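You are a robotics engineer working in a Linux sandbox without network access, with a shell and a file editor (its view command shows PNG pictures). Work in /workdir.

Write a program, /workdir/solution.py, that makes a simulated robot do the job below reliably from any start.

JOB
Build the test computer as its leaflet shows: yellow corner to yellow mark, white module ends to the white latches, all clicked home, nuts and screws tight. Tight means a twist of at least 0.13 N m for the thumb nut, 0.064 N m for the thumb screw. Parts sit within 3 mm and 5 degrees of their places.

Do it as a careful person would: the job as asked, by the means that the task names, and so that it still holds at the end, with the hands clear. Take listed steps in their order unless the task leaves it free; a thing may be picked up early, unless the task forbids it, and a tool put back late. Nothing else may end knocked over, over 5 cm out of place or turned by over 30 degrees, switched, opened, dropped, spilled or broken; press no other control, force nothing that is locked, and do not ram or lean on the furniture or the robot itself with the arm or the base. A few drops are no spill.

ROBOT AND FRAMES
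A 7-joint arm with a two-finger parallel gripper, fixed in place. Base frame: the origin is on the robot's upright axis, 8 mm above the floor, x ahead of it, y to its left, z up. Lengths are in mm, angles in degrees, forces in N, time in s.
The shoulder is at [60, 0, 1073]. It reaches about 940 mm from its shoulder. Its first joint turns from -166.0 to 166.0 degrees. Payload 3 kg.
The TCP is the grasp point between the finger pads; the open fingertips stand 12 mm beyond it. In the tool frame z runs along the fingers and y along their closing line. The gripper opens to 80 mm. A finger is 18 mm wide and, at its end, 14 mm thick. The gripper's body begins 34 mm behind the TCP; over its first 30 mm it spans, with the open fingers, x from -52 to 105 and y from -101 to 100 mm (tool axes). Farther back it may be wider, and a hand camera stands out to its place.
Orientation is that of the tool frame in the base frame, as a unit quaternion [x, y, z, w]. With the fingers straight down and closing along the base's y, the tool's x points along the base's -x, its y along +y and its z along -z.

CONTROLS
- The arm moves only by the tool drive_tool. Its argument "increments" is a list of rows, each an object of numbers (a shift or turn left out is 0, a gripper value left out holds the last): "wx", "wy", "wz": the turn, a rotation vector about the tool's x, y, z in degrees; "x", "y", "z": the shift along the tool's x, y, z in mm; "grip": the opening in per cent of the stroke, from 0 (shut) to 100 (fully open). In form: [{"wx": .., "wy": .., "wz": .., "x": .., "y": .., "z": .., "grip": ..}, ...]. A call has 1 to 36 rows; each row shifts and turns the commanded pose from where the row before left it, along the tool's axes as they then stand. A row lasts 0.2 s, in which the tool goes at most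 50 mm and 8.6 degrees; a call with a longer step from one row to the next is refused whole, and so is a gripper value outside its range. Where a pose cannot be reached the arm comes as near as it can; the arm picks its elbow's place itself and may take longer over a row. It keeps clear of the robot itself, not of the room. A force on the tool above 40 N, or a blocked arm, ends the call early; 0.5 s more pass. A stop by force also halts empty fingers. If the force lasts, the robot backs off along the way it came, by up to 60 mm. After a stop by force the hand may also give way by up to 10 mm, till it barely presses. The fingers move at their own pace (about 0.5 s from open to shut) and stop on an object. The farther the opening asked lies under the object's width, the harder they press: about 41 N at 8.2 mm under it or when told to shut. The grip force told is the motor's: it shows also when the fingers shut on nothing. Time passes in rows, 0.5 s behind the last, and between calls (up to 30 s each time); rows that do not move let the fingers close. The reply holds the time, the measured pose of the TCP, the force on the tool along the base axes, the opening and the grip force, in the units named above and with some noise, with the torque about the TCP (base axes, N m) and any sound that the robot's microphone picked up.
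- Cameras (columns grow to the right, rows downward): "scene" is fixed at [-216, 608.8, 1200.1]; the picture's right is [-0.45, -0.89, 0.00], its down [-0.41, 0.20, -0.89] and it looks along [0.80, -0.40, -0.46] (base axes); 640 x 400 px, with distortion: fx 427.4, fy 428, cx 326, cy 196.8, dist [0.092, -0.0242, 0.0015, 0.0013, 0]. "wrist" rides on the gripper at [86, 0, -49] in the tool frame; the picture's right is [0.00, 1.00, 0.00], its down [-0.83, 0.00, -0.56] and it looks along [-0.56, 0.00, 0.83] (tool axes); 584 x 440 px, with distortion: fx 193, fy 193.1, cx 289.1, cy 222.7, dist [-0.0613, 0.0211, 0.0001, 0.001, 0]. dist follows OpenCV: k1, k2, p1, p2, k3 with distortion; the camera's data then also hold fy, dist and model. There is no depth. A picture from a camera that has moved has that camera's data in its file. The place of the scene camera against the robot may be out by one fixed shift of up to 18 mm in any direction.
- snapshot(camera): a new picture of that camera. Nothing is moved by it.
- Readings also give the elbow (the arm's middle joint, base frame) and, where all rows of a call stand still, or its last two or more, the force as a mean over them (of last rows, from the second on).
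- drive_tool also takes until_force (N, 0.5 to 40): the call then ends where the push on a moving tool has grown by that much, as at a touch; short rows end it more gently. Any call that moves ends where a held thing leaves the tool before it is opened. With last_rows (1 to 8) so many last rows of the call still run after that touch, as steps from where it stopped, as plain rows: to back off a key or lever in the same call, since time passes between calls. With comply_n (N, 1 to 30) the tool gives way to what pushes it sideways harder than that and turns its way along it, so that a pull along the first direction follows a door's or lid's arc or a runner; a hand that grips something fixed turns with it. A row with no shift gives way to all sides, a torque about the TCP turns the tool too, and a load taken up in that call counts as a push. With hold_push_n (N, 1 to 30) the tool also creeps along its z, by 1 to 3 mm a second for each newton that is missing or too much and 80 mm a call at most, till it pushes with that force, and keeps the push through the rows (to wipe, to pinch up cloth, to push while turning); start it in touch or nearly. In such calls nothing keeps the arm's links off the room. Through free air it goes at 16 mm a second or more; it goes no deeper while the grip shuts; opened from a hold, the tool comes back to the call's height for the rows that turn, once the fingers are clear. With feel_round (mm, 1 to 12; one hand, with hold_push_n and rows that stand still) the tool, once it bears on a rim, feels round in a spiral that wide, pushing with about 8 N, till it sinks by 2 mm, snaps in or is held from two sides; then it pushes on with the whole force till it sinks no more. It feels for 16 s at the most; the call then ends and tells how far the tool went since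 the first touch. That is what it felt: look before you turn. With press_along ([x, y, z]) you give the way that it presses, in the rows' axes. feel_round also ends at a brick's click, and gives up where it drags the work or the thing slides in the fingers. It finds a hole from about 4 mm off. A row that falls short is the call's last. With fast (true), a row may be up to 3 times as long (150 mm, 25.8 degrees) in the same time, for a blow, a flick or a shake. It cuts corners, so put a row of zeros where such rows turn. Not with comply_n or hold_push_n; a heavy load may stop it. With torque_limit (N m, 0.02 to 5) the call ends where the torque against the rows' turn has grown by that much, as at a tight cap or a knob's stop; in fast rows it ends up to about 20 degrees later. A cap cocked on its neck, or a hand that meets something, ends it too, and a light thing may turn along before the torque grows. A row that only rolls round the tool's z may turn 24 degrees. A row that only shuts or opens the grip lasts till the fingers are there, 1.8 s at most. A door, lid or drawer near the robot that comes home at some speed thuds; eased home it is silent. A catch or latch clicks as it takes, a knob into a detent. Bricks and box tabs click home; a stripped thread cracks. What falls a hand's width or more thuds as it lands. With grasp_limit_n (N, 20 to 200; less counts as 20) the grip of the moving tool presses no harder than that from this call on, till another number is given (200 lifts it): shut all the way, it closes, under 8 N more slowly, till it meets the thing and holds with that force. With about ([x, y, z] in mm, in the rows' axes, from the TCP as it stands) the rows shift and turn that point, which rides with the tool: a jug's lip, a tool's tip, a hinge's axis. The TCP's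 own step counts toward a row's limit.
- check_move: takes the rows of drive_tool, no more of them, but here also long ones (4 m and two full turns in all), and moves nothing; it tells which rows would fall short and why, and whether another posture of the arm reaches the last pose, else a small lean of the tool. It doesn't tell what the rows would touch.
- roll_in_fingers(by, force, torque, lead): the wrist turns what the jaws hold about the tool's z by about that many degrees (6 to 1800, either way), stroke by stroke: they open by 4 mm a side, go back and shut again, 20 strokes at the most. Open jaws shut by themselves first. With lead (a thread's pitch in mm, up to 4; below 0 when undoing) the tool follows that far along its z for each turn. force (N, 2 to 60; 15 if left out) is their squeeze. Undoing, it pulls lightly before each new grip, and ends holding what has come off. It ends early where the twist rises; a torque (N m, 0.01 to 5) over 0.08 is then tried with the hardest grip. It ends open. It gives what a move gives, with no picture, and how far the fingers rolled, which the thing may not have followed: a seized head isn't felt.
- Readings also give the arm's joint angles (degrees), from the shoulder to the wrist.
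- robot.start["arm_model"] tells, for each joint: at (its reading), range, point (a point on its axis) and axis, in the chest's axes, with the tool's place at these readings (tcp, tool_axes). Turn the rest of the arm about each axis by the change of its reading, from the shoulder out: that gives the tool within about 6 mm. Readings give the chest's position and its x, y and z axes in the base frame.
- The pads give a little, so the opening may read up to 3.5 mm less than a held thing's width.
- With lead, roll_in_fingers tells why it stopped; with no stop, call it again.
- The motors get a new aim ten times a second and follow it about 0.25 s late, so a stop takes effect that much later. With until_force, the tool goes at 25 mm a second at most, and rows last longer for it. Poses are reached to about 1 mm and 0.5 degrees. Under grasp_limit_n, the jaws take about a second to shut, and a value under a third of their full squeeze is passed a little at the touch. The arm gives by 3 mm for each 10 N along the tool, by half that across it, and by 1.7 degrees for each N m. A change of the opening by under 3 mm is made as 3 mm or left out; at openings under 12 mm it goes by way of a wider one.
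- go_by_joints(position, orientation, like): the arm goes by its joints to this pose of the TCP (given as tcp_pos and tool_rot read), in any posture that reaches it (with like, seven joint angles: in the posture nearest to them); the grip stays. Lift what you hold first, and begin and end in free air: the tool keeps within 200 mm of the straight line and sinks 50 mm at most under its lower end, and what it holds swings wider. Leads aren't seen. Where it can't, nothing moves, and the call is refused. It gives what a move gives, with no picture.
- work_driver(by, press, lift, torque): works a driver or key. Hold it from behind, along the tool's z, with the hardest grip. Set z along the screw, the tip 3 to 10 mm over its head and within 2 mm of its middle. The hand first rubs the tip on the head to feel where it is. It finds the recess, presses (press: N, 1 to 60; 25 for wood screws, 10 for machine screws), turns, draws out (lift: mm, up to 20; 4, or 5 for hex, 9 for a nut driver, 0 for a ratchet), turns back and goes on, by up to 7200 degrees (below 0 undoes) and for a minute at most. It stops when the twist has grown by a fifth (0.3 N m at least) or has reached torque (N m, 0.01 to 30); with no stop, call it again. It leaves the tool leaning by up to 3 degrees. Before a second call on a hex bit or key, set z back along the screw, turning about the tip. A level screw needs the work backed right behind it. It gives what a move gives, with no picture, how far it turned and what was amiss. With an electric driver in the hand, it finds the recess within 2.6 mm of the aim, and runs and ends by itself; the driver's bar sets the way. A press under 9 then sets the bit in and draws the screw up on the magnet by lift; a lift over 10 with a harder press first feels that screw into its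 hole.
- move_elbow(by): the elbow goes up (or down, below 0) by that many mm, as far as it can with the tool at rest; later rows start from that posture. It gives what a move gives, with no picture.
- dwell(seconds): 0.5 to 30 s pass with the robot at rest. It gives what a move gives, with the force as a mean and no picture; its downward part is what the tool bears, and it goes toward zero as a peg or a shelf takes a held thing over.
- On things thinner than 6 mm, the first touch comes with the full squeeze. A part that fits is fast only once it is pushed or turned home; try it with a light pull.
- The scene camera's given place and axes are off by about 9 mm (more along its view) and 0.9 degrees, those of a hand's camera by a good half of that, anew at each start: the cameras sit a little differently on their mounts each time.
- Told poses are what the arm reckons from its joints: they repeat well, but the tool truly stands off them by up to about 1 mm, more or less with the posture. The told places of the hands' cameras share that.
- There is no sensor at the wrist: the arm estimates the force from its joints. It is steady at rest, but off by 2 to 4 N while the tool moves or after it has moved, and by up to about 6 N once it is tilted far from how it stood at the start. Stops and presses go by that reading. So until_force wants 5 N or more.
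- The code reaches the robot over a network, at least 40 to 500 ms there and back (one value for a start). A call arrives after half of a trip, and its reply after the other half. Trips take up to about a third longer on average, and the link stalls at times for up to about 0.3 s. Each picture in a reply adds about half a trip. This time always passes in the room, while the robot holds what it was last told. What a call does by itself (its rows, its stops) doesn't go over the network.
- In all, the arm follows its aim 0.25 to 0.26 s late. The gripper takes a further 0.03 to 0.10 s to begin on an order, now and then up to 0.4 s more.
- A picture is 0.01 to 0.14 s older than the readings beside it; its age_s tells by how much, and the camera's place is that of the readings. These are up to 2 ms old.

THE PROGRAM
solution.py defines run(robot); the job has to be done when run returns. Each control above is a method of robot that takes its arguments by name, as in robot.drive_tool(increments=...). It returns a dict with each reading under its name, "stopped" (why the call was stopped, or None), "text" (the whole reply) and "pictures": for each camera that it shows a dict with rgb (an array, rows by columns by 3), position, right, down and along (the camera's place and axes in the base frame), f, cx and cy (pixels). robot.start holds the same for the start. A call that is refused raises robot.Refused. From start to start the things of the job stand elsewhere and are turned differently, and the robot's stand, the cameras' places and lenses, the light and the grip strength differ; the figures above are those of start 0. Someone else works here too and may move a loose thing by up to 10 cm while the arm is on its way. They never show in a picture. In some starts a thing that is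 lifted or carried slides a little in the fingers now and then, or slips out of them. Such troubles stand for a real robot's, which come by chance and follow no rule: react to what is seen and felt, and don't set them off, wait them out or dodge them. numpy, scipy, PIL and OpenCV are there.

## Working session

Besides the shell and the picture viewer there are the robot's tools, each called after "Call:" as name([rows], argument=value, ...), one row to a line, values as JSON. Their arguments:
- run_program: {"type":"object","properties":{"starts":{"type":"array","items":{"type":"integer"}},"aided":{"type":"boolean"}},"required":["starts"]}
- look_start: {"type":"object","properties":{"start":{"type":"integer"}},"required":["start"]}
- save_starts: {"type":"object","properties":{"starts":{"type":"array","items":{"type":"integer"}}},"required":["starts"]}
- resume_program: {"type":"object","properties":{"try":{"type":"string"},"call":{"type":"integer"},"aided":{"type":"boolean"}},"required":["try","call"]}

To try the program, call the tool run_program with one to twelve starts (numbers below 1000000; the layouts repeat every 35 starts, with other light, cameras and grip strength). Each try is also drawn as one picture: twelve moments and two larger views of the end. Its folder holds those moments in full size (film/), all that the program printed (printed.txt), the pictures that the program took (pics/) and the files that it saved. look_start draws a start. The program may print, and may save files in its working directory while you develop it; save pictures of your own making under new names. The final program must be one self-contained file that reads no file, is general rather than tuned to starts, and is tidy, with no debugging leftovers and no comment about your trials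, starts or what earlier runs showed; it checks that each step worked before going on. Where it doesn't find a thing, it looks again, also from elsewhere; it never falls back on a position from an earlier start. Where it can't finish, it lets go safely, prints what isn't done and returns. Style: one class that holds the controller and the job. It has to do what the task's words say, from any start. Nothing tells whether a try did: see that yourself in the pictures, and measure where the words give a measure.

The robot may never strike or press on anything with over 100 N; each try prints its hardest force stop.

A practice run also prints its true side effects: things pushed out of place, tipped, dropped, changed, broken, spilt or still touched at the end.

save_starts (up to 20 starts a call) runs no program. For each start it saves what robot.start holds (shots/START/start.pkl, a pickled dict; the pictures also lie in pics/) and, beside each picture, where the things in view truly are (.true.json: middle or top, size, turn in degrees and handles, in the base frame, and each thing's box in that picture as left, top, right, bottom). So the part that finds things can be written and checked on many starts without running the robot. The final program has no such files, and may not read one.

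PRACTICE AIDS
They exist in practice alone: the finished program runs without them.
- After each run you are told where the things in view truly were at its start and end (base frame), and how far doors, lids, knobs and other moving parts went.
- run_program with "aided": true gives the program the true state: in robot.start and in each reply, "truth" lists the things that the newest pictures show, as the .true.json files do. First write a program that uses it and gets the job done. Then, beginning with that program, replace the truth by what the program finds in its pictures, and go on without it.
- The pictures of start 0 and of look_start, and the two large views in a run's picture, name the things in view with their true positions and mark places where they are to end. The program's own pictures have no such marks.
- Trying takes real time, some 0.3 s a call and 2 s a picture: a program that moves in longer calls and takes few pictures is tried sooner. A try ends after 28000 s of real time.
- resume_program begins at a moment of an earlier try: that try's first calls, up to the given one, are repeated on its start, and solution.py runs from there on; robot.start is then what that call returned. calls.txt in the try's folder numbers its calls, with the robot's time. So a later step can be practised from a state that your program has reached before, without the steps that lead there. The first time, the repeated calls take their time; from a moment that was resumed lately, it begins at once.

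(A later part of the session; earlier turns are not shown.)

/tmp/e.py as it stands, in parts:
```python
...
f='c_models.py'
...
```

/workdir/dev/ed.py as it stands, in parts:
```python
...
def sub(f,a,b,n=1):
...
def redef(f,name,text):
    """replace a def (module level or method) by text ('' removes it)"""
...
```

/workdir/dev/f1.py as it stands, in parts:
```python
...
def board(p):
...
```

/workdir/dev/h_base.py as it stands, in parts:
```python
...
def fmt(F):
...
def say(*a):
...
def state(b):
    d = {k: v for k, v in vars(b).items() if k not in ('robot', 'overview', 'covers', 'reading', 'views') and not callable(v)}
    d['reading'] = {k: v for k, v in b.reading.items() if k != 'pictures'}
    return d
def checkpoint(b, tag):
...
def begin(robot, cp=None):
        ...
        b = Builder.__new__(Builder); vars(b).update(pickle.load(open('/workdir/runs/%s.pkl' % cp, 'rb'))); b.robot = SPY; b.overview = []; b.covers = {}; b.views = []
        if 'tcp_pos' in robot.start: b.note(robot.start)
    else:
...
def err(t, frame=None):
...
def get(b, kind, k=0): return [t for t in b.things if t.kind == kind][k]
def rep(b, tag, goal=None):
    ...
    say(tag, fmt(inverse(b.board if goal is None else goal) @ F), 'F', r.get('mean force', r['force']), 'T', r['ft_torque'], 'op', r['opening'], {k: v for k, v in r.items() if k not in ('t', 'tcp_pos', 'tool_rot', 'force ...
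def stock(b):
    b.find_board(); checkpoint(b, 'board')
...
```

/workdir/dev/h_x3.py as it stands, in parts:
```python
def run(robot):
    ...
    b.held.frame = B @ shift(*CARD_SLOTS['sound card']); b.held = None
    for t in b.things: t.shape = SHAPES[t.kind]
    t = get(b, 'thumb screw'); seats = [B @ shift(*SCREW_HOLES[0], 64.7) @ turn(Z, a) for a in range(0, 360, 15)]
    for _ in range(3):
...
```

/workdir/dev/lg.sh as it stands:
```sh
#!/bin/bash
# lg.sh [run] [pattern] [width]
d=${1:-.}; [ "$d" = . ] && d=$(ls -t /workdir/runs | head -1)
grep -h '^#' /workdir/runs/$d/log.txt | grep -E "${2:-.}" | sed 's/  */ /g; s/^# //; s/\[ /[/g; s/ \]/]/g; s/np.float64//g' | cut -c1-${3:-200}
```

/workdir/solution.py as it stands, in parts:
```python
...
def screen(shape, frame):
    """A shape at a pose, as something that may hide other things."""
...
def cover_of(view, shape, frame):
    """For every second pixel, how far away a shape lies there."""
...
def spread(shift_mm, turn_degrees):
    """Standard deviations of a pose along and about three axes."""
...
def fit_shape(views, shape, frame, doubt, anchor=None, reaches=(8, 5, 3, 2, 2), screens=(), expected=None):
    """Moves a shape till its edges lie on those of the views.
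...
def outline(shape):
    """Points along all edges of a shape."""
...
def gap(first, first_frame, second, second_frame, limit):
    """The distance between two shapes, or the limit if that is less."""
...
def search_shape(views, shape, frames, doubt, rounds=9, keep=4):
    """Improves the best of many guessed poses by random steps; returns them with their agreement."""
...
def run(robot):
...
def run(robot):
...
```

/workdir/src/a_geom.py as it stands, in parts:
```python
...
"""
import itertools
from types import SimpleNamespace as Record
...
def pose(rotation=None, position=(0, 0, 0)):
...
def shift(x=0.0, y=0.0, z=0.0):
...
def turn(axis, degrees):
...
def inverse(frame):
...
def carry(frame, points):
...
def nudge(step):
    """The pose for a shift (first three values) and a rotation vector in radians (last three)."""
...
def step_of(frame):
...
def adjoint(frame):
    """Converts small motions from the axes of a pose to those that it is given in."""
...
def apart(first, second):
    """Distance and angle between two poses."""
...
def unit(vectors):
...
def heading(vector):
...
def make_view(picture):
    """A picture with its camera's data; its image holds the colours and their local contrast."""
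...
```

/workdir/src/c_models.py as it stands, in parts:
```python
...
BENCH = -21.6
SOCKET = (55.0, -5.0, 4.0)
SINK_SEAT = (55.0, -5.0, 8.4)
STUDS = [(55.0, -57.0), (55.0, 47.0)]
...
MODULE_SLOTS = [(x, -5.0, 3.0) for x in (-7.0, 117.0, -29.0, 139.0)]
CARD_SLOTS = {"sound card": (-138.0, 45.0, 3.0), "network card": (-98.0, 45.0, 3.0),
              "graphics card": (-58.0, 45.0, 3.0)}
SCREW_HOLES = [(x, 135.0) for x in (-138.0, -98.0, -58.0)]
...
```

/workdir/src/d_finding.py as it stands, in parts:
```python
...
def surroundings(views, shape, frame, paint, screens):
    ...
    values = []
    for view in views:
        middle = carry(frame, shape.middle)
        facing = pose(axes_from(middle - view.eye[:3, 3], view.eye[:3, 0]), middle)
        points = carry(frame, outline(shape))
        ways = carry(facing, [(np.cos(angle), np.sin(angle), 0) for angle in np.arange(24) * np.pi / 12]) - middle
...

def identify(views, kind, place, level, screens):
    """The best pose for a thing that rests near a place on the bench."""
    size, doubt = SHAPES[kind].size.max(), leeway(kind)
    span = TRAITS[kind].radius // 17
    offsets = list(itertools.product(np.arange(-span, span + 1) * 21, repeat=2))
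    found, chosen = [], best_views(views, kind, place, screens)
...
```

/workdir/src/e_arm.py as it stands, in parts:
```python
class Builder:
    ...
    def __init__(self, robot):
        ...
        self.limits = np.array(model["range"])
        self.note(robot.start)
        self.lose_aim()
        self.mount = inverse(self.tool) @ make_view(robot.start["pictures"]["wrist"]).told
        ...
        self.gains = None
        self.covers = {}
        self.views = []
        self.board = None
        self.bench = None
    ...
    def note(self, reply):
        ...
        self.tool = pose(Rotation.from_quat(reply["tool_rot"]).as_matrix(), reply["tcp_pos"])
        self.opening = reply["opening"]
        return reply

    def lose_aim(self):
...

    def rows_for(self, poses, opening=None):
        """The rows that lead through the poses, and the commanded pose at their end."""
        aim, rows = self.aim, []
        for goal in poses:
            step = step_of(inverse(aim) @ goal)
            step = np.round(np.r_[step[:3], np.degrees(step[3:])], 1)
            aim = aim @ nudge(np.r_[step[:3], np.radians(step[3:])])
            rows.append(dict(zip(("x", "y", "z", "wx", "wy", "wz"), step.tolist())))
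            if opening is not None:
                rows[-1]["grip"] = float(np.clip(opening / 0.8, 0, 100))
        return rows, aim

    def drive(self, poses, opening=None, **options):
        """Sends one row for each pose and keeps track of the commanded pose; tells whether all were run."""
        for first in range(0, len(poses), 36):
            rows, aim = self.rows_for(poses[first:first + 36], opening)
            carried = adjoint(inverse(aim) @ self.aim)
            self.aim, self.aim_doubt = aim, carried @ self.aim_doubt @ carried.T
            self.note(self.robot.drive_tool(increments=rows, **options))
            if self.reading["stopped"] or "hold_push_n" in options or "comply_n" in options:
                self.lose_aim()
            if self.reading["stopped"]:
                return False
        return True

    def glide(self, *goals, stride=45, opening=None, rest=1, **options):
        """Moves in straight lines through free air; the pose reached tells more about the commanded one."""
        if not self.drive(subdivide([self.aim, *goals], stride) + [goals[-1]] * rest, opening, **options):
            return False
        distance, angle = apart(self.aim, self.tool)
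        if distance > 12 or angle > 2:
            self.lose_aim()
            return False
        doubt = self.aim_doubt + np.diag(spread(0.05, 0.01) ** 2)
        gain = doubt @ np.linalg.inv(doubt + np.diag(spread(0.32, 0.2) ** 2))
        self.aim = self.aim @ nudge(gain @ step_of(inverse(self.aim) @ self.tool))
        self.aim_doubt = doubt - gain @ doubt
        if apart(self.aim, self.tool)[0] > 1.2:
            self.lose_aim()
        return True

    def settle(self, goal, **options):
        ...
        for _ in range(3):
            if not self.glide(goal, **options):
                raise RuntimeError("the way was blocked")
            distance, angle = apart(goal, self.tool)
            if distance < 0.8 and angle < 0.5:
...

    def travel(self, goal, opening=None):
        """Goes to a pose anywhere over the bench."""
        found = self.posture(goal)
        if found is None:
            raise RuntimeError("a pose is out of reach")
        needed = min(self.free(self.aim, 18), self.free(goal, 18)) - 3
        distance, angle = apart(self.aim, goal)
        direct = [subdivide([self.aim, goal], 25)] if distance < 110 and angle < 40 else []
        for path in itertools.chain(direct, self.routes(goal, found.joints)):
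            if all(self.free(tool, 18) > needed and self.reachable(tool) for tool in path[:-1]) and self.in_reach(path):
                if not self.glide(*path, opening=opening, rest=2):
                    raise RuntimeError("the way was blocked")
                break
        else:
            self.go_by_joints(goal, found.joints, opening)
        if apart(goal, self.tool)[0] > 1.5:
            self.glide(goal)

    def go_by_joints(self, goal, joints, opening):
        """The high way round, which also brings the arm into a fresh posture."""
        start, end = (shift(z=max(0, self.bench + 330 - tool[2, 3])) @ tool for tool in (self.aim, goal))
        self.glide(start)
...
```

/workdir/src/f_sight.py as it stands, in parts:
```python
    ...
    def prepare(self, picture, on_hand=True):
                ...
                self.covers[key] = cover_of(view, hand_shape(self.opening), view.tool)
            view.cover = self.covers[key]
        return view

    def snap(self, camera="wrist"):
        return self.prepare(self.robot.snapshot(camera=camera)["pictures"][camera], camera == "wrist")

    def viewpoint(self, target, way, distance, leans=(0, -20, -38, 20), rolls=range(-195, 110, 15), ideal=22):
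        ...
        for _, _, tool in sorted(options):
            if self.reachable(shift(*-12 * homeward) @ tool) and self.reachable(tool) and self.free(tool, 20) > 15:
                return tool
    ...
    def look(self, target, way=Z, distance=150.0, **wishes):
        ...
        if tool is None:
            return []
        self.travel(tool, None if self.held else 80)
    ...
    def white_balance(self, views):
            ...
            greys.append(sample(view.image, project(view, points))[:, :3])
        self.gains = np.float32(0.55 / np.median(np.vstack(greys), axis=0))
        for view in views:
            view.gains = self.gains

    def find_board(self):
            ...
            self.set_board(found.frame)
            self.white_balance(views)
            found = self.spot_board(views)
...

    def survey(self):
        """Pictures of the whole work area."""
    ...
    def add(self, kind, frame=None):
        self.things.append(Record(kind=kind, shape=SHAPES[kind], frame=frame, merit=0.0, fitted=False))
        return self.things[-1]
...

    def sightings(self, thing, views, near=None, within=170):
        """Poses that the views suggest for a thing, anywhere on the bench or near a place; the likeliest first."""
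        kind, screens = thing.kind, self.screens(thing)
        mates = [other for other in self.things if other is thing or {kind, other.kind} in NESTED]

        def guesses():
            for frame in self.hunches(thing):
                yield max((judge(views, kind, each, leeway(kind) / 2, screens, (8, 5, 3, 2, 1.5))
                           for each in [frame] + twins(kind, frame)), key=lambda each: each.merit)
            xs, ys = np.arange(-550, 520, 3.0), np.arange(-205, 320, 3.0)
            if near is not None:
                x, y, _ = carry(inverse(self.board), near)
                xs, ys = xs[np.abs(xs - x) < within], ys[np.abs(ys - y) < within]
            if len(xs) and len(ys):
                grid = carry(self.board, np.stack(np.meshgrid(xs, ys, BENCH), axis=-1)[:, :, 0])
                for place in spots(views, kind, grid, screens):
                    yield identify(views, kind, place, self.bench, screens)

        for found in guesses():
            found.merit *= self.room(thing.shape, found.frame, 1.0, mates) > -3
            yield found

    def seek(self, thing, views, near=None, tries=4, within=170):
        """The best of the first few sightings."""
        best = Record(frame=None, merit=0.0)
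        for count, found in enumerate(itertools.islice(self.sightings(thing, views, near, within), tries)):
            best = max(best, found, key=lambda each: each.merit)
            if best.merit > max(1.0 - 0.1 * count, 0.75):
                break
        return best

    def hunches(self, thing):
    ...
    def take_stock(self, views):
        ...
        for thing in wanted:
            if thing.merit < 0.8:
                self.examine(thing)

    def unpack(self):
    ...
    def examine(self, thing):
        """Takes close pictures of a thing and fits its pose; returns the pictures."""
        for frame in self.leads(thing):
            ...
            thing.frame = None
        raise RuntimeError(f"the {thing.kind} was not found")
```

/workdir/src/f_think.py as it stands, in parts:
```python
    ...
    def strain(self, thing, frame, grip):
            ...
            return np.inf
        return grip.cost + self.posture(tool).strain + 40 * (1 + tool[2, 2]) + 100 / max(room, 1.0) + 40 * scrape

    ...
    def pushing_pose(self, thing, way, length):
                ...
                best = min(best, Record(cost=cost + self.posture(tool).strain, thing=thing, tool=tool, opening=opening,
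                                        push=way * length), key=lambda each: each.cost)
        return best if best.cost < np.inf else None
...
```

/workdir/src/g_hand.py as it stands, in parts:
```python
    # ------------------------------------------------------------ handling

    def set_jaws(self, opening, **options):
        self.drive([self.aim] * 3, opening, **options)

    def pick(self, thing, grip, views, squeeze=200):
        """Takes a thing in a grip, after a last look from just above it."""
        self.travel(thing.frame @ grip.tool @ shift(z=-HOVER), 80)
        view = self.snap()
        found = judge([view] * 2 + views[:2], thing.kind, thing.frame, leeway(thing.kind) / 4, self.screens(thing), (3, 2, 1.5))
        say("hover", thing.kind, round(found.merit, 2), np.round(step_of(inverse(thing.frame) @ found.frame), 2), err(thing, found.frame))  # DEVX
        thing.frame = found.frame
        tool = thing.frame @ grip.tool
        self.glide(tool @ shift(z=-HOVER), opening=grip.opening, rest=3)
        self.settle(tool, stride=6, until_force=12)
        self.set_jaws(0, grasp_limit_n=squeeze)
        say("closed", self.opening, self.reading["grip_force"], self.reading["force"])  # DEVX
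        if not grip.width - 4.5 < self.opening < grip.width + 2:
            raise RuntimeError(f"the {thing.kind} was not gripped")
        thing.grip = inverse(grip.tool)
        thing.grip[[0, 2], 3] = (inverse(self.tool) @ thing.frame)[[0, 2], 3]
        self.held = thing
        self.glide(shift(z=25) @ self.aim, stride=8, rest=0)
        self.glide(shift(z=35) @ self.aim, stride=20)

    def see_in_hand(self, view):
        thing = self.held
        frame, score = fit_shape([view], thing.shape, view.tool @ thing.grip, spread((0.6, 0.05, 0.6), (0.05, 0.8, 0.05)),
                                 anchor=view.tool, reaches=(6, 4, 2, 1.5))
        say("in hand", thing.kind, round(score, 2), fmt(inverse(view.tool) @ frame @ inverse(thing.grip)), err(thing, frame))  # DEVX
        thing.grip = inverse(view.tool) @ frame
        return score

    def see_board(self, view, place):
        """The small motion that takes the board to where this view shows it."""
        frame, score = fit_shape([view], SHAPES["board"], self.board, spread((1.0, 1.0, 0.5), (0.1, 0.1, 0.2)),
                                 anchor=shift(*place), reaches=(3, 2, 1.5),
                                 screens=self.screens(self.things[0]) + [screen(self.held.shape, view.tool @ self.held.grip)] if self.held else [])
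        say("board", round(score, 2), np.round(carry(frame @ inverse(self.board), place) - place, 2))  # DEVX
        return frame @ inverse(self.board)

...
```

```bash
cd /workdir && grep -h "heard" runs/*/log.txt | grep -v '^#' | tail -2 | cut -c1-600; grep -h "roll_in" runs/026_start8/log.txt | tail -3 | cut -c1-900; grep -h "roll_in" runs/02[1-4]_start8/log.txt | tail -3 | cut -c1-900; cat dev/h_x4.py; dev/lg.sh 015_start8 'hover|in hand|closed|board ' 150 | head -40
```

```text
208 [210] drive_tool {'increments': '4 rows grip None'} -> {'t': 245.9, 'tcp_pos': [379.0, 408.3, 802.8], 'force': [1.1, 3.5, 19.6], 'mean force': [1.12, 3.47, 19.68], 'ft_torque': [-0.04, 0.05, 0.02], 'opening': 5.5, 'grip_force': 30.9, 'joint angles': [72.4, 25.1, -18.2, 132.4, 18.7, 24.7, -17.1], 'heard': 'snap'}
250 [23] drive_tool {'increments': '4 rows grip None'} -> {'t': 291.1, 'tcp_pos': [316.4, 510.8, 816.0], 'force': [-0.3, -1.3, 13.8], 'mean force': [-0.22, -1.66, 14.23], 'ft_torque': [0.1, -0.07, 0.05], 'opening': 1.4, 'grip_force': 30.9, 'joint angles': [83.1, 29.5, -18.9, 121.8, 18.3, 31.2, -4.9], 'heard': 'snap'}
338 [52] roll_in_fingers {'by': 900, 'force': 15, 'lead': 0.8, 'torque': 0.09} -> {'stopped': 'the twist at the wrist rose to the torque asked for', 't': 574.1, 'tcp_pos': [367.6, 586.0, 848.7], 'force': [-0.8, -0.5, -1.5], 'mean force': [-0.84, -0.54, -1.51], 'ft_torque': [0.12, -0.12, -0.02], 'opening': 22.0, 'grip_force': 0.1, 'joint angles': [50.9, 36.6, 12.6, 101.2, -10.7, 43.3, -24.5], 'fingers rolled': 2.0, 'strokes': 2}
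341 [65] roll_in_fingers {'by': 900, 'force': 15, 'lead': 0.8, 'torque': 0.12} -> {'stopped': 'the twist at the wrist rose to the torque asked for', 't': 585.8, 'tcp_pos': [367.5, 585.3, 848.8], 'force': [0.0, -0.2, -1.2], 'mean force': [-0.03, -0.25, -1.17], 'ft_torque': [0.01, -0.04, -0.03], 'opening': 22.0, 'grip_force': 0.1, 'joint angles': [51.3, 36.6, 12.1, 101.0, -10.6, 43.8, -20.7], 'fingers rolled': 2.0, 'strokes': 2}
344 [127] roll_in_fingers {'by': 900, 'force': 15, 'lead': 0.8, 'torque': 0.16} -> {'stopped': 'the twist at the wrist rose to the torque asked for', 't': 643.2, 'tcp_pos': [367.3, 585.7, 848.8], 'force': [0.0, -1.2, -1.4], 'mean force': [0.07, -1.18, -1.41], 'ft_torque': [0.14, -0.03, 0.04], 'opening': 21.8, 'grip_force': 0.1, 'joint angles': [50.9, 36.6, 12.6, 101.0, -10.8, 43.6, 10.8], 'fingers rolled': 366.0, 'strokes': 8}
338 [122] roll_in_fingers {'by': 200, 'force': 15, 'lead': 0.8, 'torque': 0.1} -> {'t': 425.7, 'tcp_pos': [367.9, 585.9, 848.7], 'force': [-1.3, 0.1, 0.2], 'mean force': [-1.32, 0.15, 0.06], 'ft_torque': [-0.03, -0.04, -0.03], 'opening': 22.3, 'grip_force': 0.1, 'joint angles': [54.9, 36.1, 8.1, 101.3, -7.2, 42.9, -13.4], 'fingers rolled': 200.0, 'strokes': 3}
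341 [159] roll_in_fingers {'by': 400, 'force': 15, 'lead': 0.8, 'torque': 0.1} -> {'t': 454.8, 'tcp_pos': [368.1, 586.7, 848.5], 'force': [-0.4, 0.1, -1.1], 'mean force': [-0.32, 0.07, -1.14], 'ft_torque': [-0.03, -0.03, 0.05], 'opening': 22.0, 'grip_force': 0.1, 'joint angles': [57.9, 36.1, 4.9, 101.1, -4.3, 43.0, 4.5], 'fingers rolled': 400.0, 'strokes': 4}
344 [234] roll_in_fingers {'by': 1800, 'force': 15, 'lead': 0.8, 'torque': 0.1} -> {'t': 521.2, 'tcp_pos': [367.5, 586.0, 847.2], 'force': [-1.2, -0.1, 0.1], 'mean force': [-1.28, -0.02, 0.05], 'ft_torque': [0.03, -0.13, 0.03], 'opening': 22.0, 'grip_force': 0.2, 'joint angles': [69.7, 36.4, -8.2, 101.1, 7.2, 43.1, 118.1], 'fingers rolled': 1060.0, 'strokes': 7}
def run(robot):
    b = begin(robot, '024_start8/cp_333'); B = b.board; b.lose_aim()
    t = get(b, 'thumb screw'); F = B @ shift(*SCREW_HOLES[0], 64.7)
    def tool(yaw, z=0): return F @ shift(z=27 + z) @ turn(Z, yaw) @ DOWNWARD
    for tq in (0.09, 0.09, 0.12, 0.16):
        b.glide(tool(135), opening=24, rest=0)
        r = b.note(b.robot.roll_in_fingers(by=900, force=15, lead=0.8, torque=tq)); rep(b, 'rolled %s' % tq, F)
        b.lose_aim(); b.snap(); say(err(t, F))
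82 t=95 hover processor 2.75 [-0.01 0.02 0.03 -0. -0. -0.] ERR [-0.5 0.2 -0.2] yaw -7.0 tilt 0 z [748.0, 753.0]
85 t=100 closed 36.5 30.5 [-0.7, 0.0, -0.5]
88 t=103 in hand processor 0.39 [0. 0. 0.] ypr [0. -0. -0.] ERR [0.3 -0.1 0.4] yaw -7.0 tilt 0 z [808.0, 813.0]
91 t=106 in hand processor 0.39 [0. 0. -0.] ypr [0. -0.1 -0.] ERR [-0.2 0.3 0.] yaw -34.0 tilt 0 z [786.0, 791.0]
91 t=106 board 0.42 [-0.09 0.1 0.13]
94 t=108 in hand processor 0.39 [0.1 0. -0.] ypr [0. -0. -0.] ERR [0.2 0.1 -0.1] yaw -34.0 tilt 0 z [769.0, 774.0]
94 t=108 board 0.4 [-0.28 0.34 0.45]
101 t=117 END processor ERR [-0.4 -0.7 0.1] yaw -34.0 tilt 0 z [761.0, 765.0] board z 756.8
113 t=134 hover heat sink 2.78 [-0.02 -0.04 -0.06 -0. 0. 0.] ERR [-0.1 -0.2 -0.1] yaw -7.0 tilt 0 z [735.0, 776.0]
116 t=140 closed 56.0 31.0 [1.6, 1.3, -0.1]
119 t=142 in hand heat sink 0.44 [0. 0. -0.2] ypr [0. -0. 0.] ERR [0.2 -0.6 -0.] yaw -7.0 tilt 0 z [795.0, 836.0]
122 t=148 in hand heat sink 0.48 [0. 0. -0.] ypr [-0. 0.1 0.] ERR [-0.3 0.2 -0.2] yaw -128.0 tilt 0 z [775.0, 816.0]
131 t=159 END heat sink ERR [-0.4 0.1 -0.3] yaw -127.0 tilt 0 z [735.0, 776.0] board z 756.8
143 t=170 hover heat sink 2.21 [0.06 0.02 -0.08 -0. 0. -0.] ERR [-0.3 0.3 -0.2] yaw -127.0 tilt 0 z [735.0, 776.0]
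146 t=176 closed 55.7 31.0 [0.5, 0.4, -1.0]
149 t=178 in hand heat sink 0.48 [-0.1 0. -0.2] ypr [-0. -0.2 0.] ERR [-0.5 0.1 -0.1] yaw -127.0 tilt 0 z [796.0, 837.0]
152 t=182 in hand heat sink 0.51 [0. 0. -0.] ypr [0. 0.1 0.] ERR [-0.1 -0.3 -0.1] yaw 146.0 tilt 0 z [801.0, 843.0]
152 t=182 board 0.32 [0.07 0.19 -0.04]
155 t=184 in hand heat sink 0.48 [-0. 0. -0.1] ypr [-0. -0.3 0.] ERR [-0.3 -0.3 -0.2] yaw 146.0 tilt 0 z [789.0, 830.0]
155 t=184 board 0.33 [-0.1 0.24 -0.05]
168 t=202 END heat sink ERR [-0.4 0.3 -0.2] yaw 146.0 tilt 0 z [765.0, 806.0] board z 756.8
189 t=222 hover memory module 1.96 [-0.2 0.13 -0.18 0. 0. -0.] ERR [0.8 -0.5 0.1] yaw -31.0 tilt 0 z [741.0, 779.0]
192 t=227 closed 5.8 30.8 [-1.6, 0.8, -1.0]
195 t=230 in hand memory module 0.39 [-0.1 0. -0.1] ypr [-0. 0. -0.] ERR [-0.1 -0.3 0.2] yaw -31.0 tilt 1 z [801.0, 840.0]
198 t=233 in hand memory module 0.32 [-0.1 0. 0.] ypr [0. -0.2 -0.] ERR [0.4 -0.3 -0.3] yaw -34.0 tilt 2 z [804.0, 843.0]
198 t=233 board 0.41 [-0.03 0.17 0.21]
201 t=236 in hand memory module 0.31 [-0. 0. 0.] ypr [0. -0.1 -0.] ERR [0.7 -0.6 -0.2] yaw -34.0 tilt 2 z [773.0, 812.0]
201 t=236 board 0.39 [-0.16 0.09 0.15]
205 t=242 in hand memory module 0.43 [-0. 0. 0.1] ypr [0. -0. -0.] ERR [0.1 -0.3 -0.4] yaw -34.0 tilt 0 z [766.0, 804.0]
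214 t=253 END memory module ERR [0.2 -0.3 -0.2] yaw -34.0 tilt 0 z [760.0, 798.0] board z 756.8
226 t=263 hover sound card 1.33 [-0.08 -0.01 0.05 0. 0. 0.] ERR [-0.4 -0.6 -0.1] yaw -30.0 tilt 3 z [741.0, 811.0]
229 t=269 closed 1.4 30.6 [-1.0, -1.1, -0.6]
232 t=271 in hand sound card 0.48 [0.1 -0. -0.] ypr [-0. 0.1 0.] ERR [-0. -0.3 0.1] yaw -30.0 tilt 3 z [801.0, 871.0]
235 t=274 in hand sound card 0.46 [0.2 -0. -0.1] ypr [-0. -0.1 0.] ERR [-0.8 -0.9 -0.3] yaw -34.0 tilt 0 z [835.0, 905.0]
235 t=274 board 0.39 [-0.06 -0.18 -0.05]
238 t=277 in hand sound card 0.44 [0.1 -0. -0.] ypr [-0. 0.1 0.] ERR [-0.9 -0.9 0.2] yaw -34.0 tilt 0 z [772.0, 842.0]
238 t=277 board 0.38 [0.18 0.18 0.07]
242 t=284 in hand sound card 0.41 [0.1 -0. -0.] ypr [0. 0. 0.] ERR [-0.3 -0.6 0.2] yaw -34.0 tilt 1 z [766.0, 836.0]
247 t=292 in hand sound card 0.41 [0.1 -0. -0.1] ypr [-0. -0.2 0.] ERR [-0.4 -1.4 -0.2] yaw -34.0 tilt 1 z [765.0, 838.0]
252 t=301 in hand sound card 0.4 [-0. 0. 0.] ypr [0. -0.1 -0.] ERR [-0.1 -0.8 -0.] yaw -35.0 tilt 1 z [765.0, 837.0]
```

```bash
cd /workdir/dev && python3 - <<'E'
from ed import *
# ---------------- arm
sub('e_arm.py','''        self.note(robot.start)
''','''        self.clicked = False
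        self.note(robot.start)
''')
sub('e_arm.py','''        self.covers = {}
''','''        self.covers = {}
        self.scene = None
''')
sub('e_arm.py','''        self.opening = reply["opening"]
''','''        self.opening = reply["opening"]
        self.clicked |= any(sound in str(reply.get("heard")) for sound in ("snap", "click"))
''')
redef('e_arm.py','rows_for','''
    def rows_for(self, poses, opening=None):
        """The rows that lead through the poses, and the commanded pose at their end; the jaws open late."""
        aim, rows = self.aim, []
        for goal in poses:
            step = step_of(inverse(aim) @ goal)
            step = np.round(np.r_[step[:3], np.degrees(step[3:])], 1)
            aim = aim @ nudge(np.r_[step[:3], np.radians(step[3:])])
            rows.append(dict(zip(("x", "y", "z", "wx", "wy", "wz"), step.tolist())))
            if opening is not None and (opening < self.opening or len(rows) >= len(poses) // 2):
                rows[-1]["grip"] = float(np.clip(opening / 0.8, 0, 100))
        return rows, aim
''')
redef('e_arm.py','drive','''
    def drive(self, poses, opening=None, **options):
        """Sends one row for each pose and keeps track of the commanded pose."""
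        for first in range(0, len(poses), 36):
            rows, aim = self.rows_for(poses[first:first + 36], opening)
            carried = adjoint(inverse(aim) @ self.aim)
            self.note(self.robot.drive_tool(increments=rows, **options))
            self.aim, self.aim_doubt = aim, carried @ self.aim_doubt @ carried.T
            if self.reading["stopped"]:
                self.lose_aim()
                raise RuntimeError(self.reading["stopped"])
            if self.held and self.opening < 0.4 * self.held.width:
                raise RuntimeError(f"the {self.held.kind} slipped")
''')
redef('e_arm.py','glide','''
    def glide(self, *goals, stride=45, opening=None, rest=1, **options):
        """Moves in straight lines through free air; the pose reached tells more about the commanded one."""
        self.drive(subdivide([self.aim, *goals], stride) + [goals[-1]] * rest, opening, **options)
        distance, angle = apart(self.aim, self.tool)
        if distance > 12 or angle > 3:
            self.lose_aim()
            raise RuntimeError("the arm fell short")
        doubt = self.aim_doubt + np.diag(spread(0.05, 0.01) ** 2)
        gain = doubt @ np.linalg.inv(doubt + np.diag(spread(0.32, 0.2) ** 2))
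        self.aim = self.aim @ nudge(gain @ step_of(inverse(self.aim) @ self.tool))
        self.aim_doubt = doubt - gain @ doubt
        if apart(self.aim, self.tool)[0] > 1.2:
            self.lose_aim()
''')
sub('e_arm.py','''            if not self.glide(goal, **options):
                raise RuntimeError("the way was blocked")
''','''            self.glide(goal, **options)
''')
redef('e_arm.py','free','''
    def free(self, tool, opening, limit=18.0):
        room = self.clearance(tool, opening, limit)
        return self.room(self.held.shape, tool @ self.held.grip, room) if self.held else room
''')
redef('e_arm.py','travel','''
    def travel(self, goal, opening=None):
        """Goes to a pose anywhere over the bench."""
        found = self.posture(goal)
        if found is None:
            raise RuntimeError("a pose is out of reach")
        narrow = self.opening if opening is None else min(opening, self.opening)
        ends = min(self.free(self.aim, narrow), self.free(goal, narrow))
        distance, angle = apart(self.aim, goal)
        direct = [subdivide([self.aim, goal], 25)] if distance < 110 and angle < 40 else []
        for path in itertools.chain(direct, self.routes(goal, found.joints)):
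            if (all(self.free(tool, narrow) > min(ends - 0.3, ends * 0.6) for tool in subdivide([self.aim, *path], 23))
                    and all(map(self.reachable, path[:-1])) and self.in_reach(path)):
                self.glide(*path, opening=opening, rest=2)
                break
        else:
            say("BY JOINTS", round(ends, 1))  # DEVX
            self.go_by_joints(goal, found.joints, opening)
        if apart(goal, self.tool)[0] > 1.5:
            self.glide(goal)
''')
redef('e_arm.py','go_by_joints','''
    def aloft(self, tool):
        """The highest pose in reach over a given one, up to a safe height."""
        poses = [shift(z=rise) @ tool for rise in np.arange(0, self.bench + 330 - tool[2, 3], 20)]
        return [tool, *itertools.takewhile(self.posture, poses)][-1]

    def go_by_joints(self, goal, joints, opening):
        """The high way round, which also brings the arm into a fresh posture."""
        end = self.aloft(goal)
        self.glide(self.aloft(self.aim))
        self.note(self.robot.go_by_joints(position=end[:3, 3].tolist(), like=joints.tolist(),
                                          orientation=Rotation.from_matrix(end[:3, :3]).as_quat().tolist()))
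        self.lose_aim()
        if self.reading["stopped"]:
            raise RuntimeError(self.reading["stopped"])
        self.glide(goal, opening=opening, rest=2)
''')
# ---------------- finding
redef('d_finding.py','leeway','''
def leeway(kind, askew=False):
    """How far a resting thing may be from a guessed pose."""
    size = SHAPES[kind].size.max()
    if kind in CARD_SLOTS or kind == "memory module":
        return spread((8, 8, 3), (6, 6, 8))
    return spread(size / 10, 8) if askew else spread((size / 14, size / 14, 0.4), (*LEVEL, 8))
''')
sub('d_finding.py','''def identify(views, kind, place, level, screens):
    """The best pose for a thing that rests near a place on the bench."""
    size, doubt = SHAPES[kind].size.max(), leeway(kind)
    span = TRAITS[kind].radius // 17
''','''def identify(views, kind, place, level, doubt, screens):
    """The best pose for a thing that rests on a level near a place."""
    size, span = SHAPES[kind].size.max(), TRAITS[kind].radius // 17
''')
# ---------------- sight
sub('f_sight.py','''            view.cover = self.covers[key]
''','''            view.cover = self.covers[key]
        elif self.scene:
            view.eye, view.gains = self.scene.eye, self.scene.gains
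            view.cover = cover_of(view, hand_shape(self.opening), self.tool)
''')
sub('f_sight.py','self.free(tool, 20) > 15','self.free(tool, 80) > 15')
sub('f_sight.py','''        self.gains = np.float32(0.55 / np.median(np.vstack(greys), axis=0))
        for view in views:
            view.gains = self.gains
''','''        for view in views:
            view.gains = np.float32(0.55 / np.median(np.vstack(greys), axis=0))
        return views[0].gains
''')
sub('f_sight.py','self.white_balance(views)','self.gains = self.white_balance(views)',2)
sub('f_sight.py','''    def survey(self):''','''    def calibrate_scene(self):
        """Finds the true place of the scene camera from the board in its first picture."""
        view = make_view(self.robot.start["pictures"]["scene"])
        self.white_balance([view])
        frame = search_shape([view], SHAPES["board"], [self.board], spread(12, 0.1), rounds=14)[0].frame
        frame, score = fit_shape([view], SHAPES["board"], frame, spread(10, 0.9), reaches=(6, 4, 3, 2, 1.5))
        view.eye = self.board @ inverse(frame) @ view.eye
        self.scene = view if score > 0.15 else None
        say("scene", round(score, 2), fmt(inverse(self.board) @ frame))  # DEVX

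    def follow_board(self, views):
        """Checks in fresh views that the board is where it was; if not, all that is fitted has gone with it."""
        frame, _ = fit_shape(views, SHAPES["board"], self.board, spread((4, 4, 0.01), (*LEVEL, 1.5)),
                             reaches=(8, 5, 3, 2), screens=self.screens(self.things[0]))
        distance, angle = apart(frame, self.board)
        if distance > 0.8 or angle > 0.3:
            say("BOARD MOVED", fmt(inverse(self.board) @ frame))  # DEVX
            for thing in self.things:
                thing.frame = frame @ inverse(self.board) @ thing.frame if thing.fitted else thing.frame
            self.board = frame

    def survey(self):''')
sub('f_sight.py','merit=0.0, fitted=False))','merit=0.0, fitted=False, askew=False,\n                                  failed=[]))')
redef('f_sight.py','sightings','''
    def sightings(self, thing, views, near=None, within=170):
        """Poses that the views suggest for a thing, anywhere on the bench or near a place; the likeliest first."""
        kind, doubt = thing.kind, leeway(thing.kind, thing.askew)
        mates = [other for other in self.things if other is thing or {kind, other.kind} in NESTED]
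        for frame in self.hunches(thing):
            found = max((judge(views, kind, each, doubt / 2, self.screens(thing), (8, 5, 3, 2, 1.5))
                         for each in [frame] + twins(kind, frame)), key=lambda each: each.merit)
            found.merit *= thing.askew or self.room(thing.shape, found.frame, 1.0, mates) > -3
            yield found
        xs, ys = np.arange(-550, 520, 3.0), np.arange(-205, 320, 3.0)
        if near is not None:
            x, y, _ = np.clip(carry(inverse(self.board), near), (-550, -205, 0), (520, 320, 0))
            xs, ys = xs[np.abs(xs - x) < within], ys[np.abs(ys - y) < within]

        def on_top_of(bases, rise):
            screens = self.screens(thing, *bases)
            grid = carry(self.board, np.stack(np.meshgrid(xs, ys, BENCH + rise), axis=-1)[:, :, 0])
            for place in spots(views, kind, grid, screens):
                if not bases or any(gap(thing.shape, shift(*place), base.shape, base.frame, 20.0) < 20 for base in bases):
                    found = identify(views, kind, place, self.bench + rise, doubt, screens)
                    found.merit *= self.room(thing.shape, found.frame, 1.0, mates) > -3
                    yield found

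        searches = [on_top_of([], 0)]
        if thing.askew:
            searches += [on_top_of(self.things[:1], -BENCH), on_top_of([
                other for other in self.things if other.kind in STANDS and other.frame is not None], 12)]
        for each in itertools.zip_longest(*searches):
            yield from filter(None, each)
''')
sub('d_finding.py','LEVEL = ','STANDS = ["card rack", "module tray", "screw stand", "stick stand", "processor stand"]\nLEVEL = ')
sub('f_sight.py','''            if thing.merit < 0.8:
                self.examine(thing)
''','''            if thing.merit < 0.8 and thing.kind in GROUPS and not self.examine(thing):
                raise LookupError(f"no sight of the {thing.kind}")
        self.unpack()
''')
sub('f_sight.py','''        """Takes close pictures of a thing and fits its pose; returns the pictures."""''','''        """Takes close pictures of a thing and fits its pose; returns the pictures, or none if it is not found."""''')
sub('f_sight.py','''        raise RuntimeError(f"the {thing.kind} was not found")''','''        return []''')
sub('f_think.py','return grip.cost + self.posture(tool).strain + 40 * (1 + tool[2, 2]) + 100 / max(room, 1.0) + 40 * scrape','''return (grip.cost + self.posture(tool).strain + 40 * (1 + tool[2, 2]) + 100 / max(room, 1.0) + 40 * scrape
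                + 60 * sum(each is grip for each in thing.failed))''')
sub('f_think.py','''push=way * length), key''','''push=way * length, grip=None), key''')
sub('d_grips.py',open('/workdir/src/d_grips.py').read().split('\n\n\n')[-1],'''# How a part goes in. Heights over its seat: to come in at, at which it meets it and at which it stops;
# then the push in N, the half length of a slot, and the turn after which it fits again.
ENTRIES = {kind: Record(**dict(zip(("high", "mouth", "stop", "push", "half", "symmetry"), values))) for kind, values in {
    "processor": (25, 2.0, 0, 5, 0, 360), "heat sink": (36, 17, 0, 6, 0, 180), "cooler fan": (25, 5, 0, 32, 0, 180),
    "memory module": (45, 7, 0, 32, 66.5, 360), "boot stick": (35, 11.2, 0, 32, 0, 180),
    "thumb nut": (40, 14.5, 5.7, 5, 0, 20), "thumb screw": (40, 7.3, 4.8, 4, 0, 20),
    **{kind: (75, 7, 0.5, 32, 42, 360) for kind in CARD_SLOTS}}.items()}

# How a thread is done up: the height of the hand over the seat, the jaws' opening, the turn in one go,
# and the twists in N m that it must and that it should get.
THREADS = {"thumb nut": Record(height=35.5, opening=24, stroke=56, twists=(0.145, 0.175)),
           "thumb screw": Record(height=27.5, opening=24, stroke=900, twists=(0.085, 0.11))}

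# The leaflet's steps; the parts within one step may be fitted in any order.
STEPS = [{"processor": SOCKET}, {"heat sink": SINK_SEAT}, *({"thumb nut": (x, y, 14.3)} for x, y in STUDS),
         {"cooler fan": FAN_SEAT}, *({"memory module": slot} for slot in MODULE_SLOTS), CARD_SLOTS,
         *({"thumb screw": (x, y, 64.7)} for x, y in SCREW_HOLES), {"boot stick": PORT}]
''')
sub('c_models.py','STUDS = ','FAN_SEAT = (55.0, -5.0, 44.4)\nSTUDS = ')
open('/workdir/src/g_hand.py','w').write('''    # ------------------------------------------------------------ handling

    def set_jaws(self, opening):
        self.drive([self.aim] * 3, opening, grasp_limit_n=200)

    def pick(self, thing, grip, views):
        """Takes a thing in a grip, after a last look from just before it."""
        self.travel(thing.frame @ grip.tool @ shift(z=-HOVER), grip.opening)
        view, screens = self.snap(), self.screens(thing)
        last = judge([view], thing.kind, thing.frame, spread(2, 2), screens, (6, 3, 2))
        say("hover", thing.kind, round(last.merit, 2), round(thing.merit, 2), np.round(step_of(inverse(thing.frame) @ last.frame)[:3], 1), err(thing))  # DEVX
        thing.frame = judge([view] * 2 + views, thing.kind, thing.frame, leeway(thing.kind) / 4, screens, (3, 2, 1.5)).frame
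        tool = thing.frame @ grip.tool
        tool = shift(z=max(0, -0.3 - self.off_bench(carry(tool, outline(hand_shape(grip.opening)))))) @ tool
        self.settle(tool, stride=6, until_force=12)
        self.set_jaws(0)
        say("closed", self.opening, "want", round(grip.width, 1), self.reading["grip_force"], self.reading["force"])  # DEVX
        if not (grip.width - 4.5 if grip.use == FIT else 0.4 * grip.width) < self.opening < grip.width + 3 or self.opening < 0.5:
            self.set_jaws(grip.opening)
            raise RuntimeError(f"the {thing.kind} was not gripped")
        thing.grip, thing.width, self.held = inverse(grip.hold), self.opening, thing
        thing.grip[[0, 2], 3] += (inverse(self.tool) @ thing.frame @ grip.tool)[[0, 2], 3]
        self.glide(shift(z=25) @ self.aim, stride=6, rest=0, until_force=32)
        self.glide(shift(z=35) @ self.aim, stride=15)

    def see_in_hand(self, views):
        """Finds how the held thing sits between the fingers, where it may have slid or swung."""
        thing, tool = self.held, views[0].tool
        firm, loose = spread((0.6, 0.05, 0.6), (0.05, 0.8, 0.05)), spread((3, 0.05, 3), (0.05, 6, 0.05))
        frame, score = fit_shape(views, thing.shape, tool @ thing.grip, firm, anchor=tool, reaches=(5, 3, 2, 1.5))
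        slides = [tool @ slide @ thing.grip for slide in (np.eye(4), shift(z=4), shift(3), shift(-3), turn(Y, 8), turn(Y, -8))]
        other = max((fit_shape(views, thing.shape, each, loose, anchor=tool, reaches=(12, 8, 5, 3, 2, 1.5))
                     for each in slides), key=lambda fit: fit[1])
        say("in hand", thing.kind, self.opening, [(round(s, 2), slid(tool, f, thing)) for f, s in ((frame, score), other)], err(thing, frame))  # DEVX
        thing.grip = inverse(tool) @ (other[0] if other[1] > 1.12 * score + 0.01 else frame)

    def sight(self, seat):
        """Looks at the held thing and at what takes it; returns the seat as the camera sees it from here."""
        view, base = self.snap(), self.base_of(self.held.kind)
        self.see_in_hand([view, self.snap("scene")] if self.scene and ENTRIES[self.held.kind].half else [view])
        frame, score = fit_shape([view], base.shape, base.frame, spread((1.0, 1.0, 0.4), (0.1, 0.1, 0.2)),
                                 anchor=shift(*seat[:3, 3]), reaches=(3, 2, 1.5),
                                 screens=self.screens(base) + [screen(self.held.shape, view.tool @ self.held.grip)])
        say("base", round(score, 2), np.round((inverse(seat) @ frame @ inverse(base.frame) @ seat)[:3, 3], 2))  # DEVX
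        return frame @ inverse(base.frame) @ seat

    def base_of(self, kind):
        return next(thing for thing in self.things if thing.kind == ("heat sink" if kind == "cooler fan" else "board"))

    def lead(self, *frames, stride=2.0):
        """Leads the held thing slowly through poses, in or near touch; returns the force on it."""
        tools = [frame @ inverse(self.held.grip) for frame in frames]
        return self.creep(subdivide([self.aim, *tools], stride, 1.0))

    def creep(self, tools):
        self.drive(tools + tools[-1:] * 2)
        return np.subtract(self.reading["force"], self.unloaded)

    def weigh(self):
        self.drive([self.aim] * 2)
        self.unloaded = np.array(self.reading["mean force"])

    def height_over(self, goal):
        return (self.tool @ self.held.grip - goal)[2, 3]

    def press(self, force):
        """Pushes straight down, giving way sideward, till the force is reached or something clicks."""
        load = np.subtract(self.reading["force"], self.unloaded)
        for _ in range(14):
            if load[2] > (min(force, 10) if self.clicked else force) - 1:
                break
            step = np.r_[load[:2] / 3.5, -np.clip((force - load[2]) / 2.6, 1, 3)]
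            load = self.creep([shift(*step * share) @ self.aim for share in (0.5, 1)])
            rep(self, "press", self.dbg)  # DEVX

    def ease_off(self):
        self.creep(subdivide([self.aim, pose(self.aim[:3, :3], self.tool[:3, 3])], 5))

    def slot_in(self, goal, entry):
        """Sets a long edge into its slot: one end first, against the slot's end, then the other."""
        def tipped(along, height, rise):
            return (goal @ shift(0, along - entry.half, entry.mouth + height)
                    @ turn(X, np.degrees(rise / entry.half / 2)) @ shift(y=entry.half))

        self.lead(tipped(1.6, 2, 5), tipped(1.6, -2.6, 5))
        self.lead(tipped(-2.4, -2.6, 5), stride=1)
        rep(self, "end back", goal)  # DEVX
        self.lead(tipped(-2.4, -2.6, 0), tipped(-1.2, -4.5, 0), stride=1)
        rep(self, "level", goal)  # DEVX

    def peg_in(self, goal, entry):
        """Sets a part on its seat, trying round about till it sinks in; else it is left where it sank most."""
        heights = {}
        for x, y in sorted(itertools.product(range(-2, 3), repeat=2), key=lambda each: np.hypot(*each))[:13]:
            self.lead(goal @ shift(x, y, entry.mouth + 2), goal @ shift(x, y, entry.mouth - 3.5), stride=1.5)
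            rep(self, "peg %d %d" % (x, y), goal)  # DEVX
            heights[x, y] = self.height_over(goal)
            if heights[x, y] < max(entry.mouth, *heights.values()) - 0.7 * min(entry.mouth - entry.stop, 2.6):
                return
            self.lead(goal @ shift(x, y, entry.mouth + 2), stride=5)
        x, y = min(heights, key=heights.get)
        self.lead(goal @ shift(x, y, entry.mouth + 2), goal @ shift(x, y, entry.mouth - 3.5), stride=1.5)

    def insert(self, seat):
        """Brings the held part to its seat and pushes it home."""
        entry = ENTRIES[self.held.kind]
        ahead = shift(0, -3 * bool(entry.half), entry.mouth + 6)
        self.travel(seat @ shift(0, ahead[1, 3], entry.high) @ inverse(self.held.grip))
        for x, y in ((0, 0), (0, -1), (0.8, 0.8), (-0.8, 0)):
            self.settle(self.sight(seat) @ ahead @ inverse(self.held.grip), stride=10, until_force=12)
            self.weigh()
            checkpoint(self, "over " + self.held.kind)  # DEVX
            goal, self.clicked = self.sight(seat) @ shift(x, y), False
            self.dbg = goal  # DEVX
            (self.slot_in if entry.half else self.peg_in)(goal, entry)
            self.press(entry.push)
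            self.ease_off()
            rep(self, "eased", goal)  # DEVX
            if self.clicked or self.height_over(goal) < entry.stop + 1.4:
                return
            self.lead(goal @ ahead @ shift(y=-ahead[1, 3], z=4), stride=3)
        raise RuntimeError(f"the {self.held.kind} did not go home")

    def put_down(self, goal):
        self.travel(shift(z=40) @ goal @ inverse(self.held.grip))
        self.see_in_hand([self.snap()])
        self.glide(shift(z=6) @ goal @ inverse(self.held.grip), stride=10, until_force=12)
        self.weigh()
        self.dbg = goal  # DEVX
        self.lead(goal)
        self.press(3)
        self.ease_off()

    def release(self, opening):
        thing, self.held = self.held, None
        thing.frame = self.tool @ thing.grip
        self.set_jaws(opening)
        self.glide(self.aim @ shift(z=-HOVER), stride=10)

    def shove(self, move):
        self.travel(shift(z=HOVER) @ move.tool, move.opening)
        self.settle(move.tool, stride=6, until_force=10)
        move.thing.frame = shift(*0.8 * move.push) @ move.thing.frame
        self.glide(shift(*move.push) @ move.tool, stride=5, until_force=12)
        self.glide(shift(*HOVER * Z - 2 * unit(move.push)) @ self.aim, stride=10)

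    def tighten(self, thing, seat):
        """Runs a nut or screw down between the fingers, till it takes the twist that it needs."""
        thread = THREADS[thing.kind]
        over = pose(self.board[:3, :3], seat[:3, 3]) @ shift(z=thread.height)
        tools = [over @ turn(Z, yaw + 28) @ DOWNWARD for yaw in (90, 270)]
        tool = next(each for each in tools if self.posture(each) and self.posture(each @ turn(Z, 60)))
        self.travel(tool @ shift(z=-HOVER), thread.opening)
        self.settle(tool, stride=6, until_force=10)
        checkpoint(self, "round " + thing.kind)  # DEVX

        def roll(degrees, twist):
            self.glide(tool, opening=thread.opening, rest=0)
            reply = self.note(self.robot.roll_in_fingers(by=degrees, force=15, lead=0.8, torque=twist))
            self.lose_aim()
            if reply["stopped"] or reply.get("strokes") != 1: rep(self, "rolled %s" % twist, over)  # DEVX
            return "torque asked for" in str(reply["stopped"])

        tight = any(roll(thread.stroke, thread.twists[0]) for _ in range(5000 // thread.stroke))
        if tight:
            roll(56, thread.twists[1])
        self.glide(self.aim @ shift(z=-HOVER), stride=10)
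        if not tight:
            raise RuntimeError(f"the {thing.kind} did not get tight")

    def recover(self):
        """Frees the hand after a mishap: what it still holds is laid on the open bench."""
        thing = self.held
        if thing:
            thing.frame, thing.askew, thing.width = self.tool @ thing.grip, True, 0.0
        if thing and self.opening > 0.5:
            self.glide(shift(z=40) @ self.aim, stride=8)
            self.lay_down(thing)
        elif thing:
            self.held = None
            thing.frame[2, 3] += self.bench + 5 - carry(thing.frame, outline(thing.shape))[:, 2].min()
        if self.clearance(self.aim, self.opening) < 15:
            self.glide(self.aim @ shift(z=-HOVER), stride=10)

    def lay_down(self, thing):
        """Lowers a thing onto the open bench by feel, however it hangs in the fingers."""
        for place in self.open_places(thing, 8):
            tool = turn(Z, heading(place - self.shoulder) - heading(self.aim[:3, 3] - self.shoulder)) @ self.aim
            tool[:3, 3] = place
            tool = shift(z=self.bench + 1 - self.lowest(tool, 80)) @ tool
            if self.reachable(tool) and self.room(hand_shape(80), tool, 10.0) > 5:
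                break
        self.travel(shift(z=CRUISE) @ tool)
        with contextlib.suppress(RuntimeError):
            self.glide(tool, stride=5, until_force=6)
        self.release(min(self.opening + 20, 80))
''')
open('/workdir/src/h_job.py','w').write('''    # ------------------------------------------------------------ the job

    def seats(self, kind, place):
        """The poses in which a part fits its place."""
        seat = self.board @ shift(*place)
        if kind == "cooler fan":
            seat = self.base_of(kind).frame @ shift(*np.subtract(place, SINK_SEAT))
        return [seat @ turn(Z, yaw) for yaw in range(0, 360, ENTRIES[kind].symmetry)]

    def bother(self, thing):
        """How hard a part will be to take, as far as is known."""
        picks = [] if thing.frame is None else itertools.islice(self.picks(thing, thing.frame), 3)
        return min((cost + 150 * (grip.use == MOVE) for cost, grip in picks), default=1000) + 40 * len(thing.failed)

    def next_move(self, places):
        """Looks at the parts that are due, and plans the next move of the handiest one."""
        parts = sorted((thing for thing in self.things if thing.kind in places and not thing.fitted), key=self.bother)
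        for thing in parts:
            views = self.examine(thing)
            move = views and self.plan(thing, self.seats(thing.kind, places[thing.kind]))
            if move:
                return move, views
        for thing in parts:
            move = thing.frame is not None and self.plan_shove(thing)
            if move:
                return move, []
        raise LookupError(f"the {parts[0].kind} " + ("was not found" if parts[0].frame is None else "cannot be reached"))

    def inspect(self, thing, seat):
        """Checks in close pictures that a part sits on its seat."""
        before, views = self.board, self.close_views(carry(seat, thing.shape.middle), thing.shape.size.max())
        self.follow_board(views)
        seat = self.board @ inverse(before) @ seat
        found = max((judge(views, thing.kind, frame, spread(1.5, 2), self.screens(thing), (4, 3, 2, 1.5))
                     for frame in (seat, thing.frame)), key=lambda each: each.merit)
        distance, angle = apart(seat @ shift(*thing.shape.middle), found.frame @ shift(*thing.shape.middle))
        say("INSPECT", thing.kind, round(found.merit, 2), fmt(inverse(seat) @ found.frame), err(thing, seat))  # DEVX
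        thing.frame = pose(seat[:3, :3] if thing.kind != "heat sink" else turn(Z, heading(found.frame[:, 0]))[:3, :3], found.frame[:3, 3])
        if distance > 2.8 or angle > 5 or found.merit < 0.1:
            thing.frame = found.frame
            raise RuntimeError(f"the {thing.kind} is not on its seat")

    def carry_out(self, move, views):
        thing = move.thing
        if move.grip is None:
            return self.shove(move)
        say("PLAN", thing.kind, move.grip.use, round(move.cost), fmt(move.grip.tool), "->", fmt(inverse(self.board) @ move.goal))  # DEVX
        self.pick(thing, move.grip, views)
        self.see_in_hand([self.snap()])
        (self.insert if move.final else self.put_down)(move.goal)
        thing.askew = move.final
        self.release(move.grip.opening)
        if move.final:
            if thing.kind in THREADS:
                self.tighten(thing, move.goal)
            self.inspect(thing, move.goal)
            thing.fitted = True

    def fit_parts(self, places):
        """Fits one part of each kind at its place, and strikes it off; a mishap means another try."""
        for _ in range(14 * len(places)):
            move = None
            try:
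                move, views = self.next_move(places)
                self.carry_out(move, views)
                if move.thing.fitted:
                    del places[move.thing.kind]
            except (RuntimeError, self.robot.Refused) as mishap:
                say("MISHAP", mishap, traceback.format_exc().count("\\n"), [f.name for f in traceback.extract_tb(mishap.__traceback__)][1:])  # DEVX
                print(f"Trying again: {mishap}")
                if move:
                    move.thing.failed.append(move.grip)
                self.free_hand()
            self.glide(self.aim); checkpoint(self, "move done")  # DEVX
            if not places:
                return
        raise LookupError(f"too many tries with the {' and '.join(places)}")

    def free_hand(self):
        """Recovers from a mishap, even if that brings another."""
        for _ in range(3):
            with contextlib.suppress(RuntimeError, self.robot.Refused):
                return self.recover()
        if self.held:
            self.release(self.opening + 8)

    def build(self):
        self.todo = [dict(step) for step in STEPS]
        try:
            self.find_board()
            self.calibrate_scene()
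            self.views += self.survey()
            self.take_stock(self.views)
            for places in self.todo:
                self.fit_parts(places)
        except (LookupError, RuntimeError, self.robot.Refused) as trouble:
            say("GIVE UP", traceback.format_exc())  # DEVX
            print(f"Not finished ({trouble}). Still to be fitted: {', '.join(itertools.chain(*self.todo))}.")
''')
sub('a_geom.py','import itertools','import contextlib\nimport itertools')
s=open('h_base.py').read()
s=s[:s.index('def stock')]+'''def slid(tool, f, t):
    s = step_of(inverse(tool) @ f @ inverse(t.grip)); return '%.1f %.1f %.1fd' % (s[0], s[2], np.degrees(s[4]))
'''
s=s.replace("    if cp:\n","    if cp:\n").replace("        if 'tcp_pos' in robot.start","        for t in b.things: t.shape = SHAPES[t.kind]\n        if 'tcp_pos' in robot.start")
s=s.replace("    d['reading'] =","    d['things'] = [Record(**{**vars(t), 'shape': None}) for t in b.things]; d['held'] = next((c for c, t in zip(d['things'], b.things) if t is b.held), None)\n    d['scene'] = b.scene and Record(eye=b.scene.eye, gains=b.scene.gains)\n    d['reading'] =")
open('h_base.py','w').write(s)
open('h_full.py','w').write('''def run(robot):
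    b = begin(robot); b.build(); say('END', b.todo)
''')
open('h_resume.py','w').write('''def run(robot):
    b = begin(robot, CP)
    try:
        for places in [p for p in b.todo if p][:globals().get('N', 99)]: b.fit_parts(places)
    except Exception: say('GIVE UP', traceback.format_exc())
    say('END', b.todo)
''')
E
python3 build.py h_base h_full; python3 -m pyflakes /workdir/solution.py 2>/dev/null | head; df -h /workdir | tail -1; du -sh /workdir/runs/015_start8
```

```text
2049 lines
/dev/vda        252G  3.6G   78G   5% /
71M	/workdir/runs/015_start8
```

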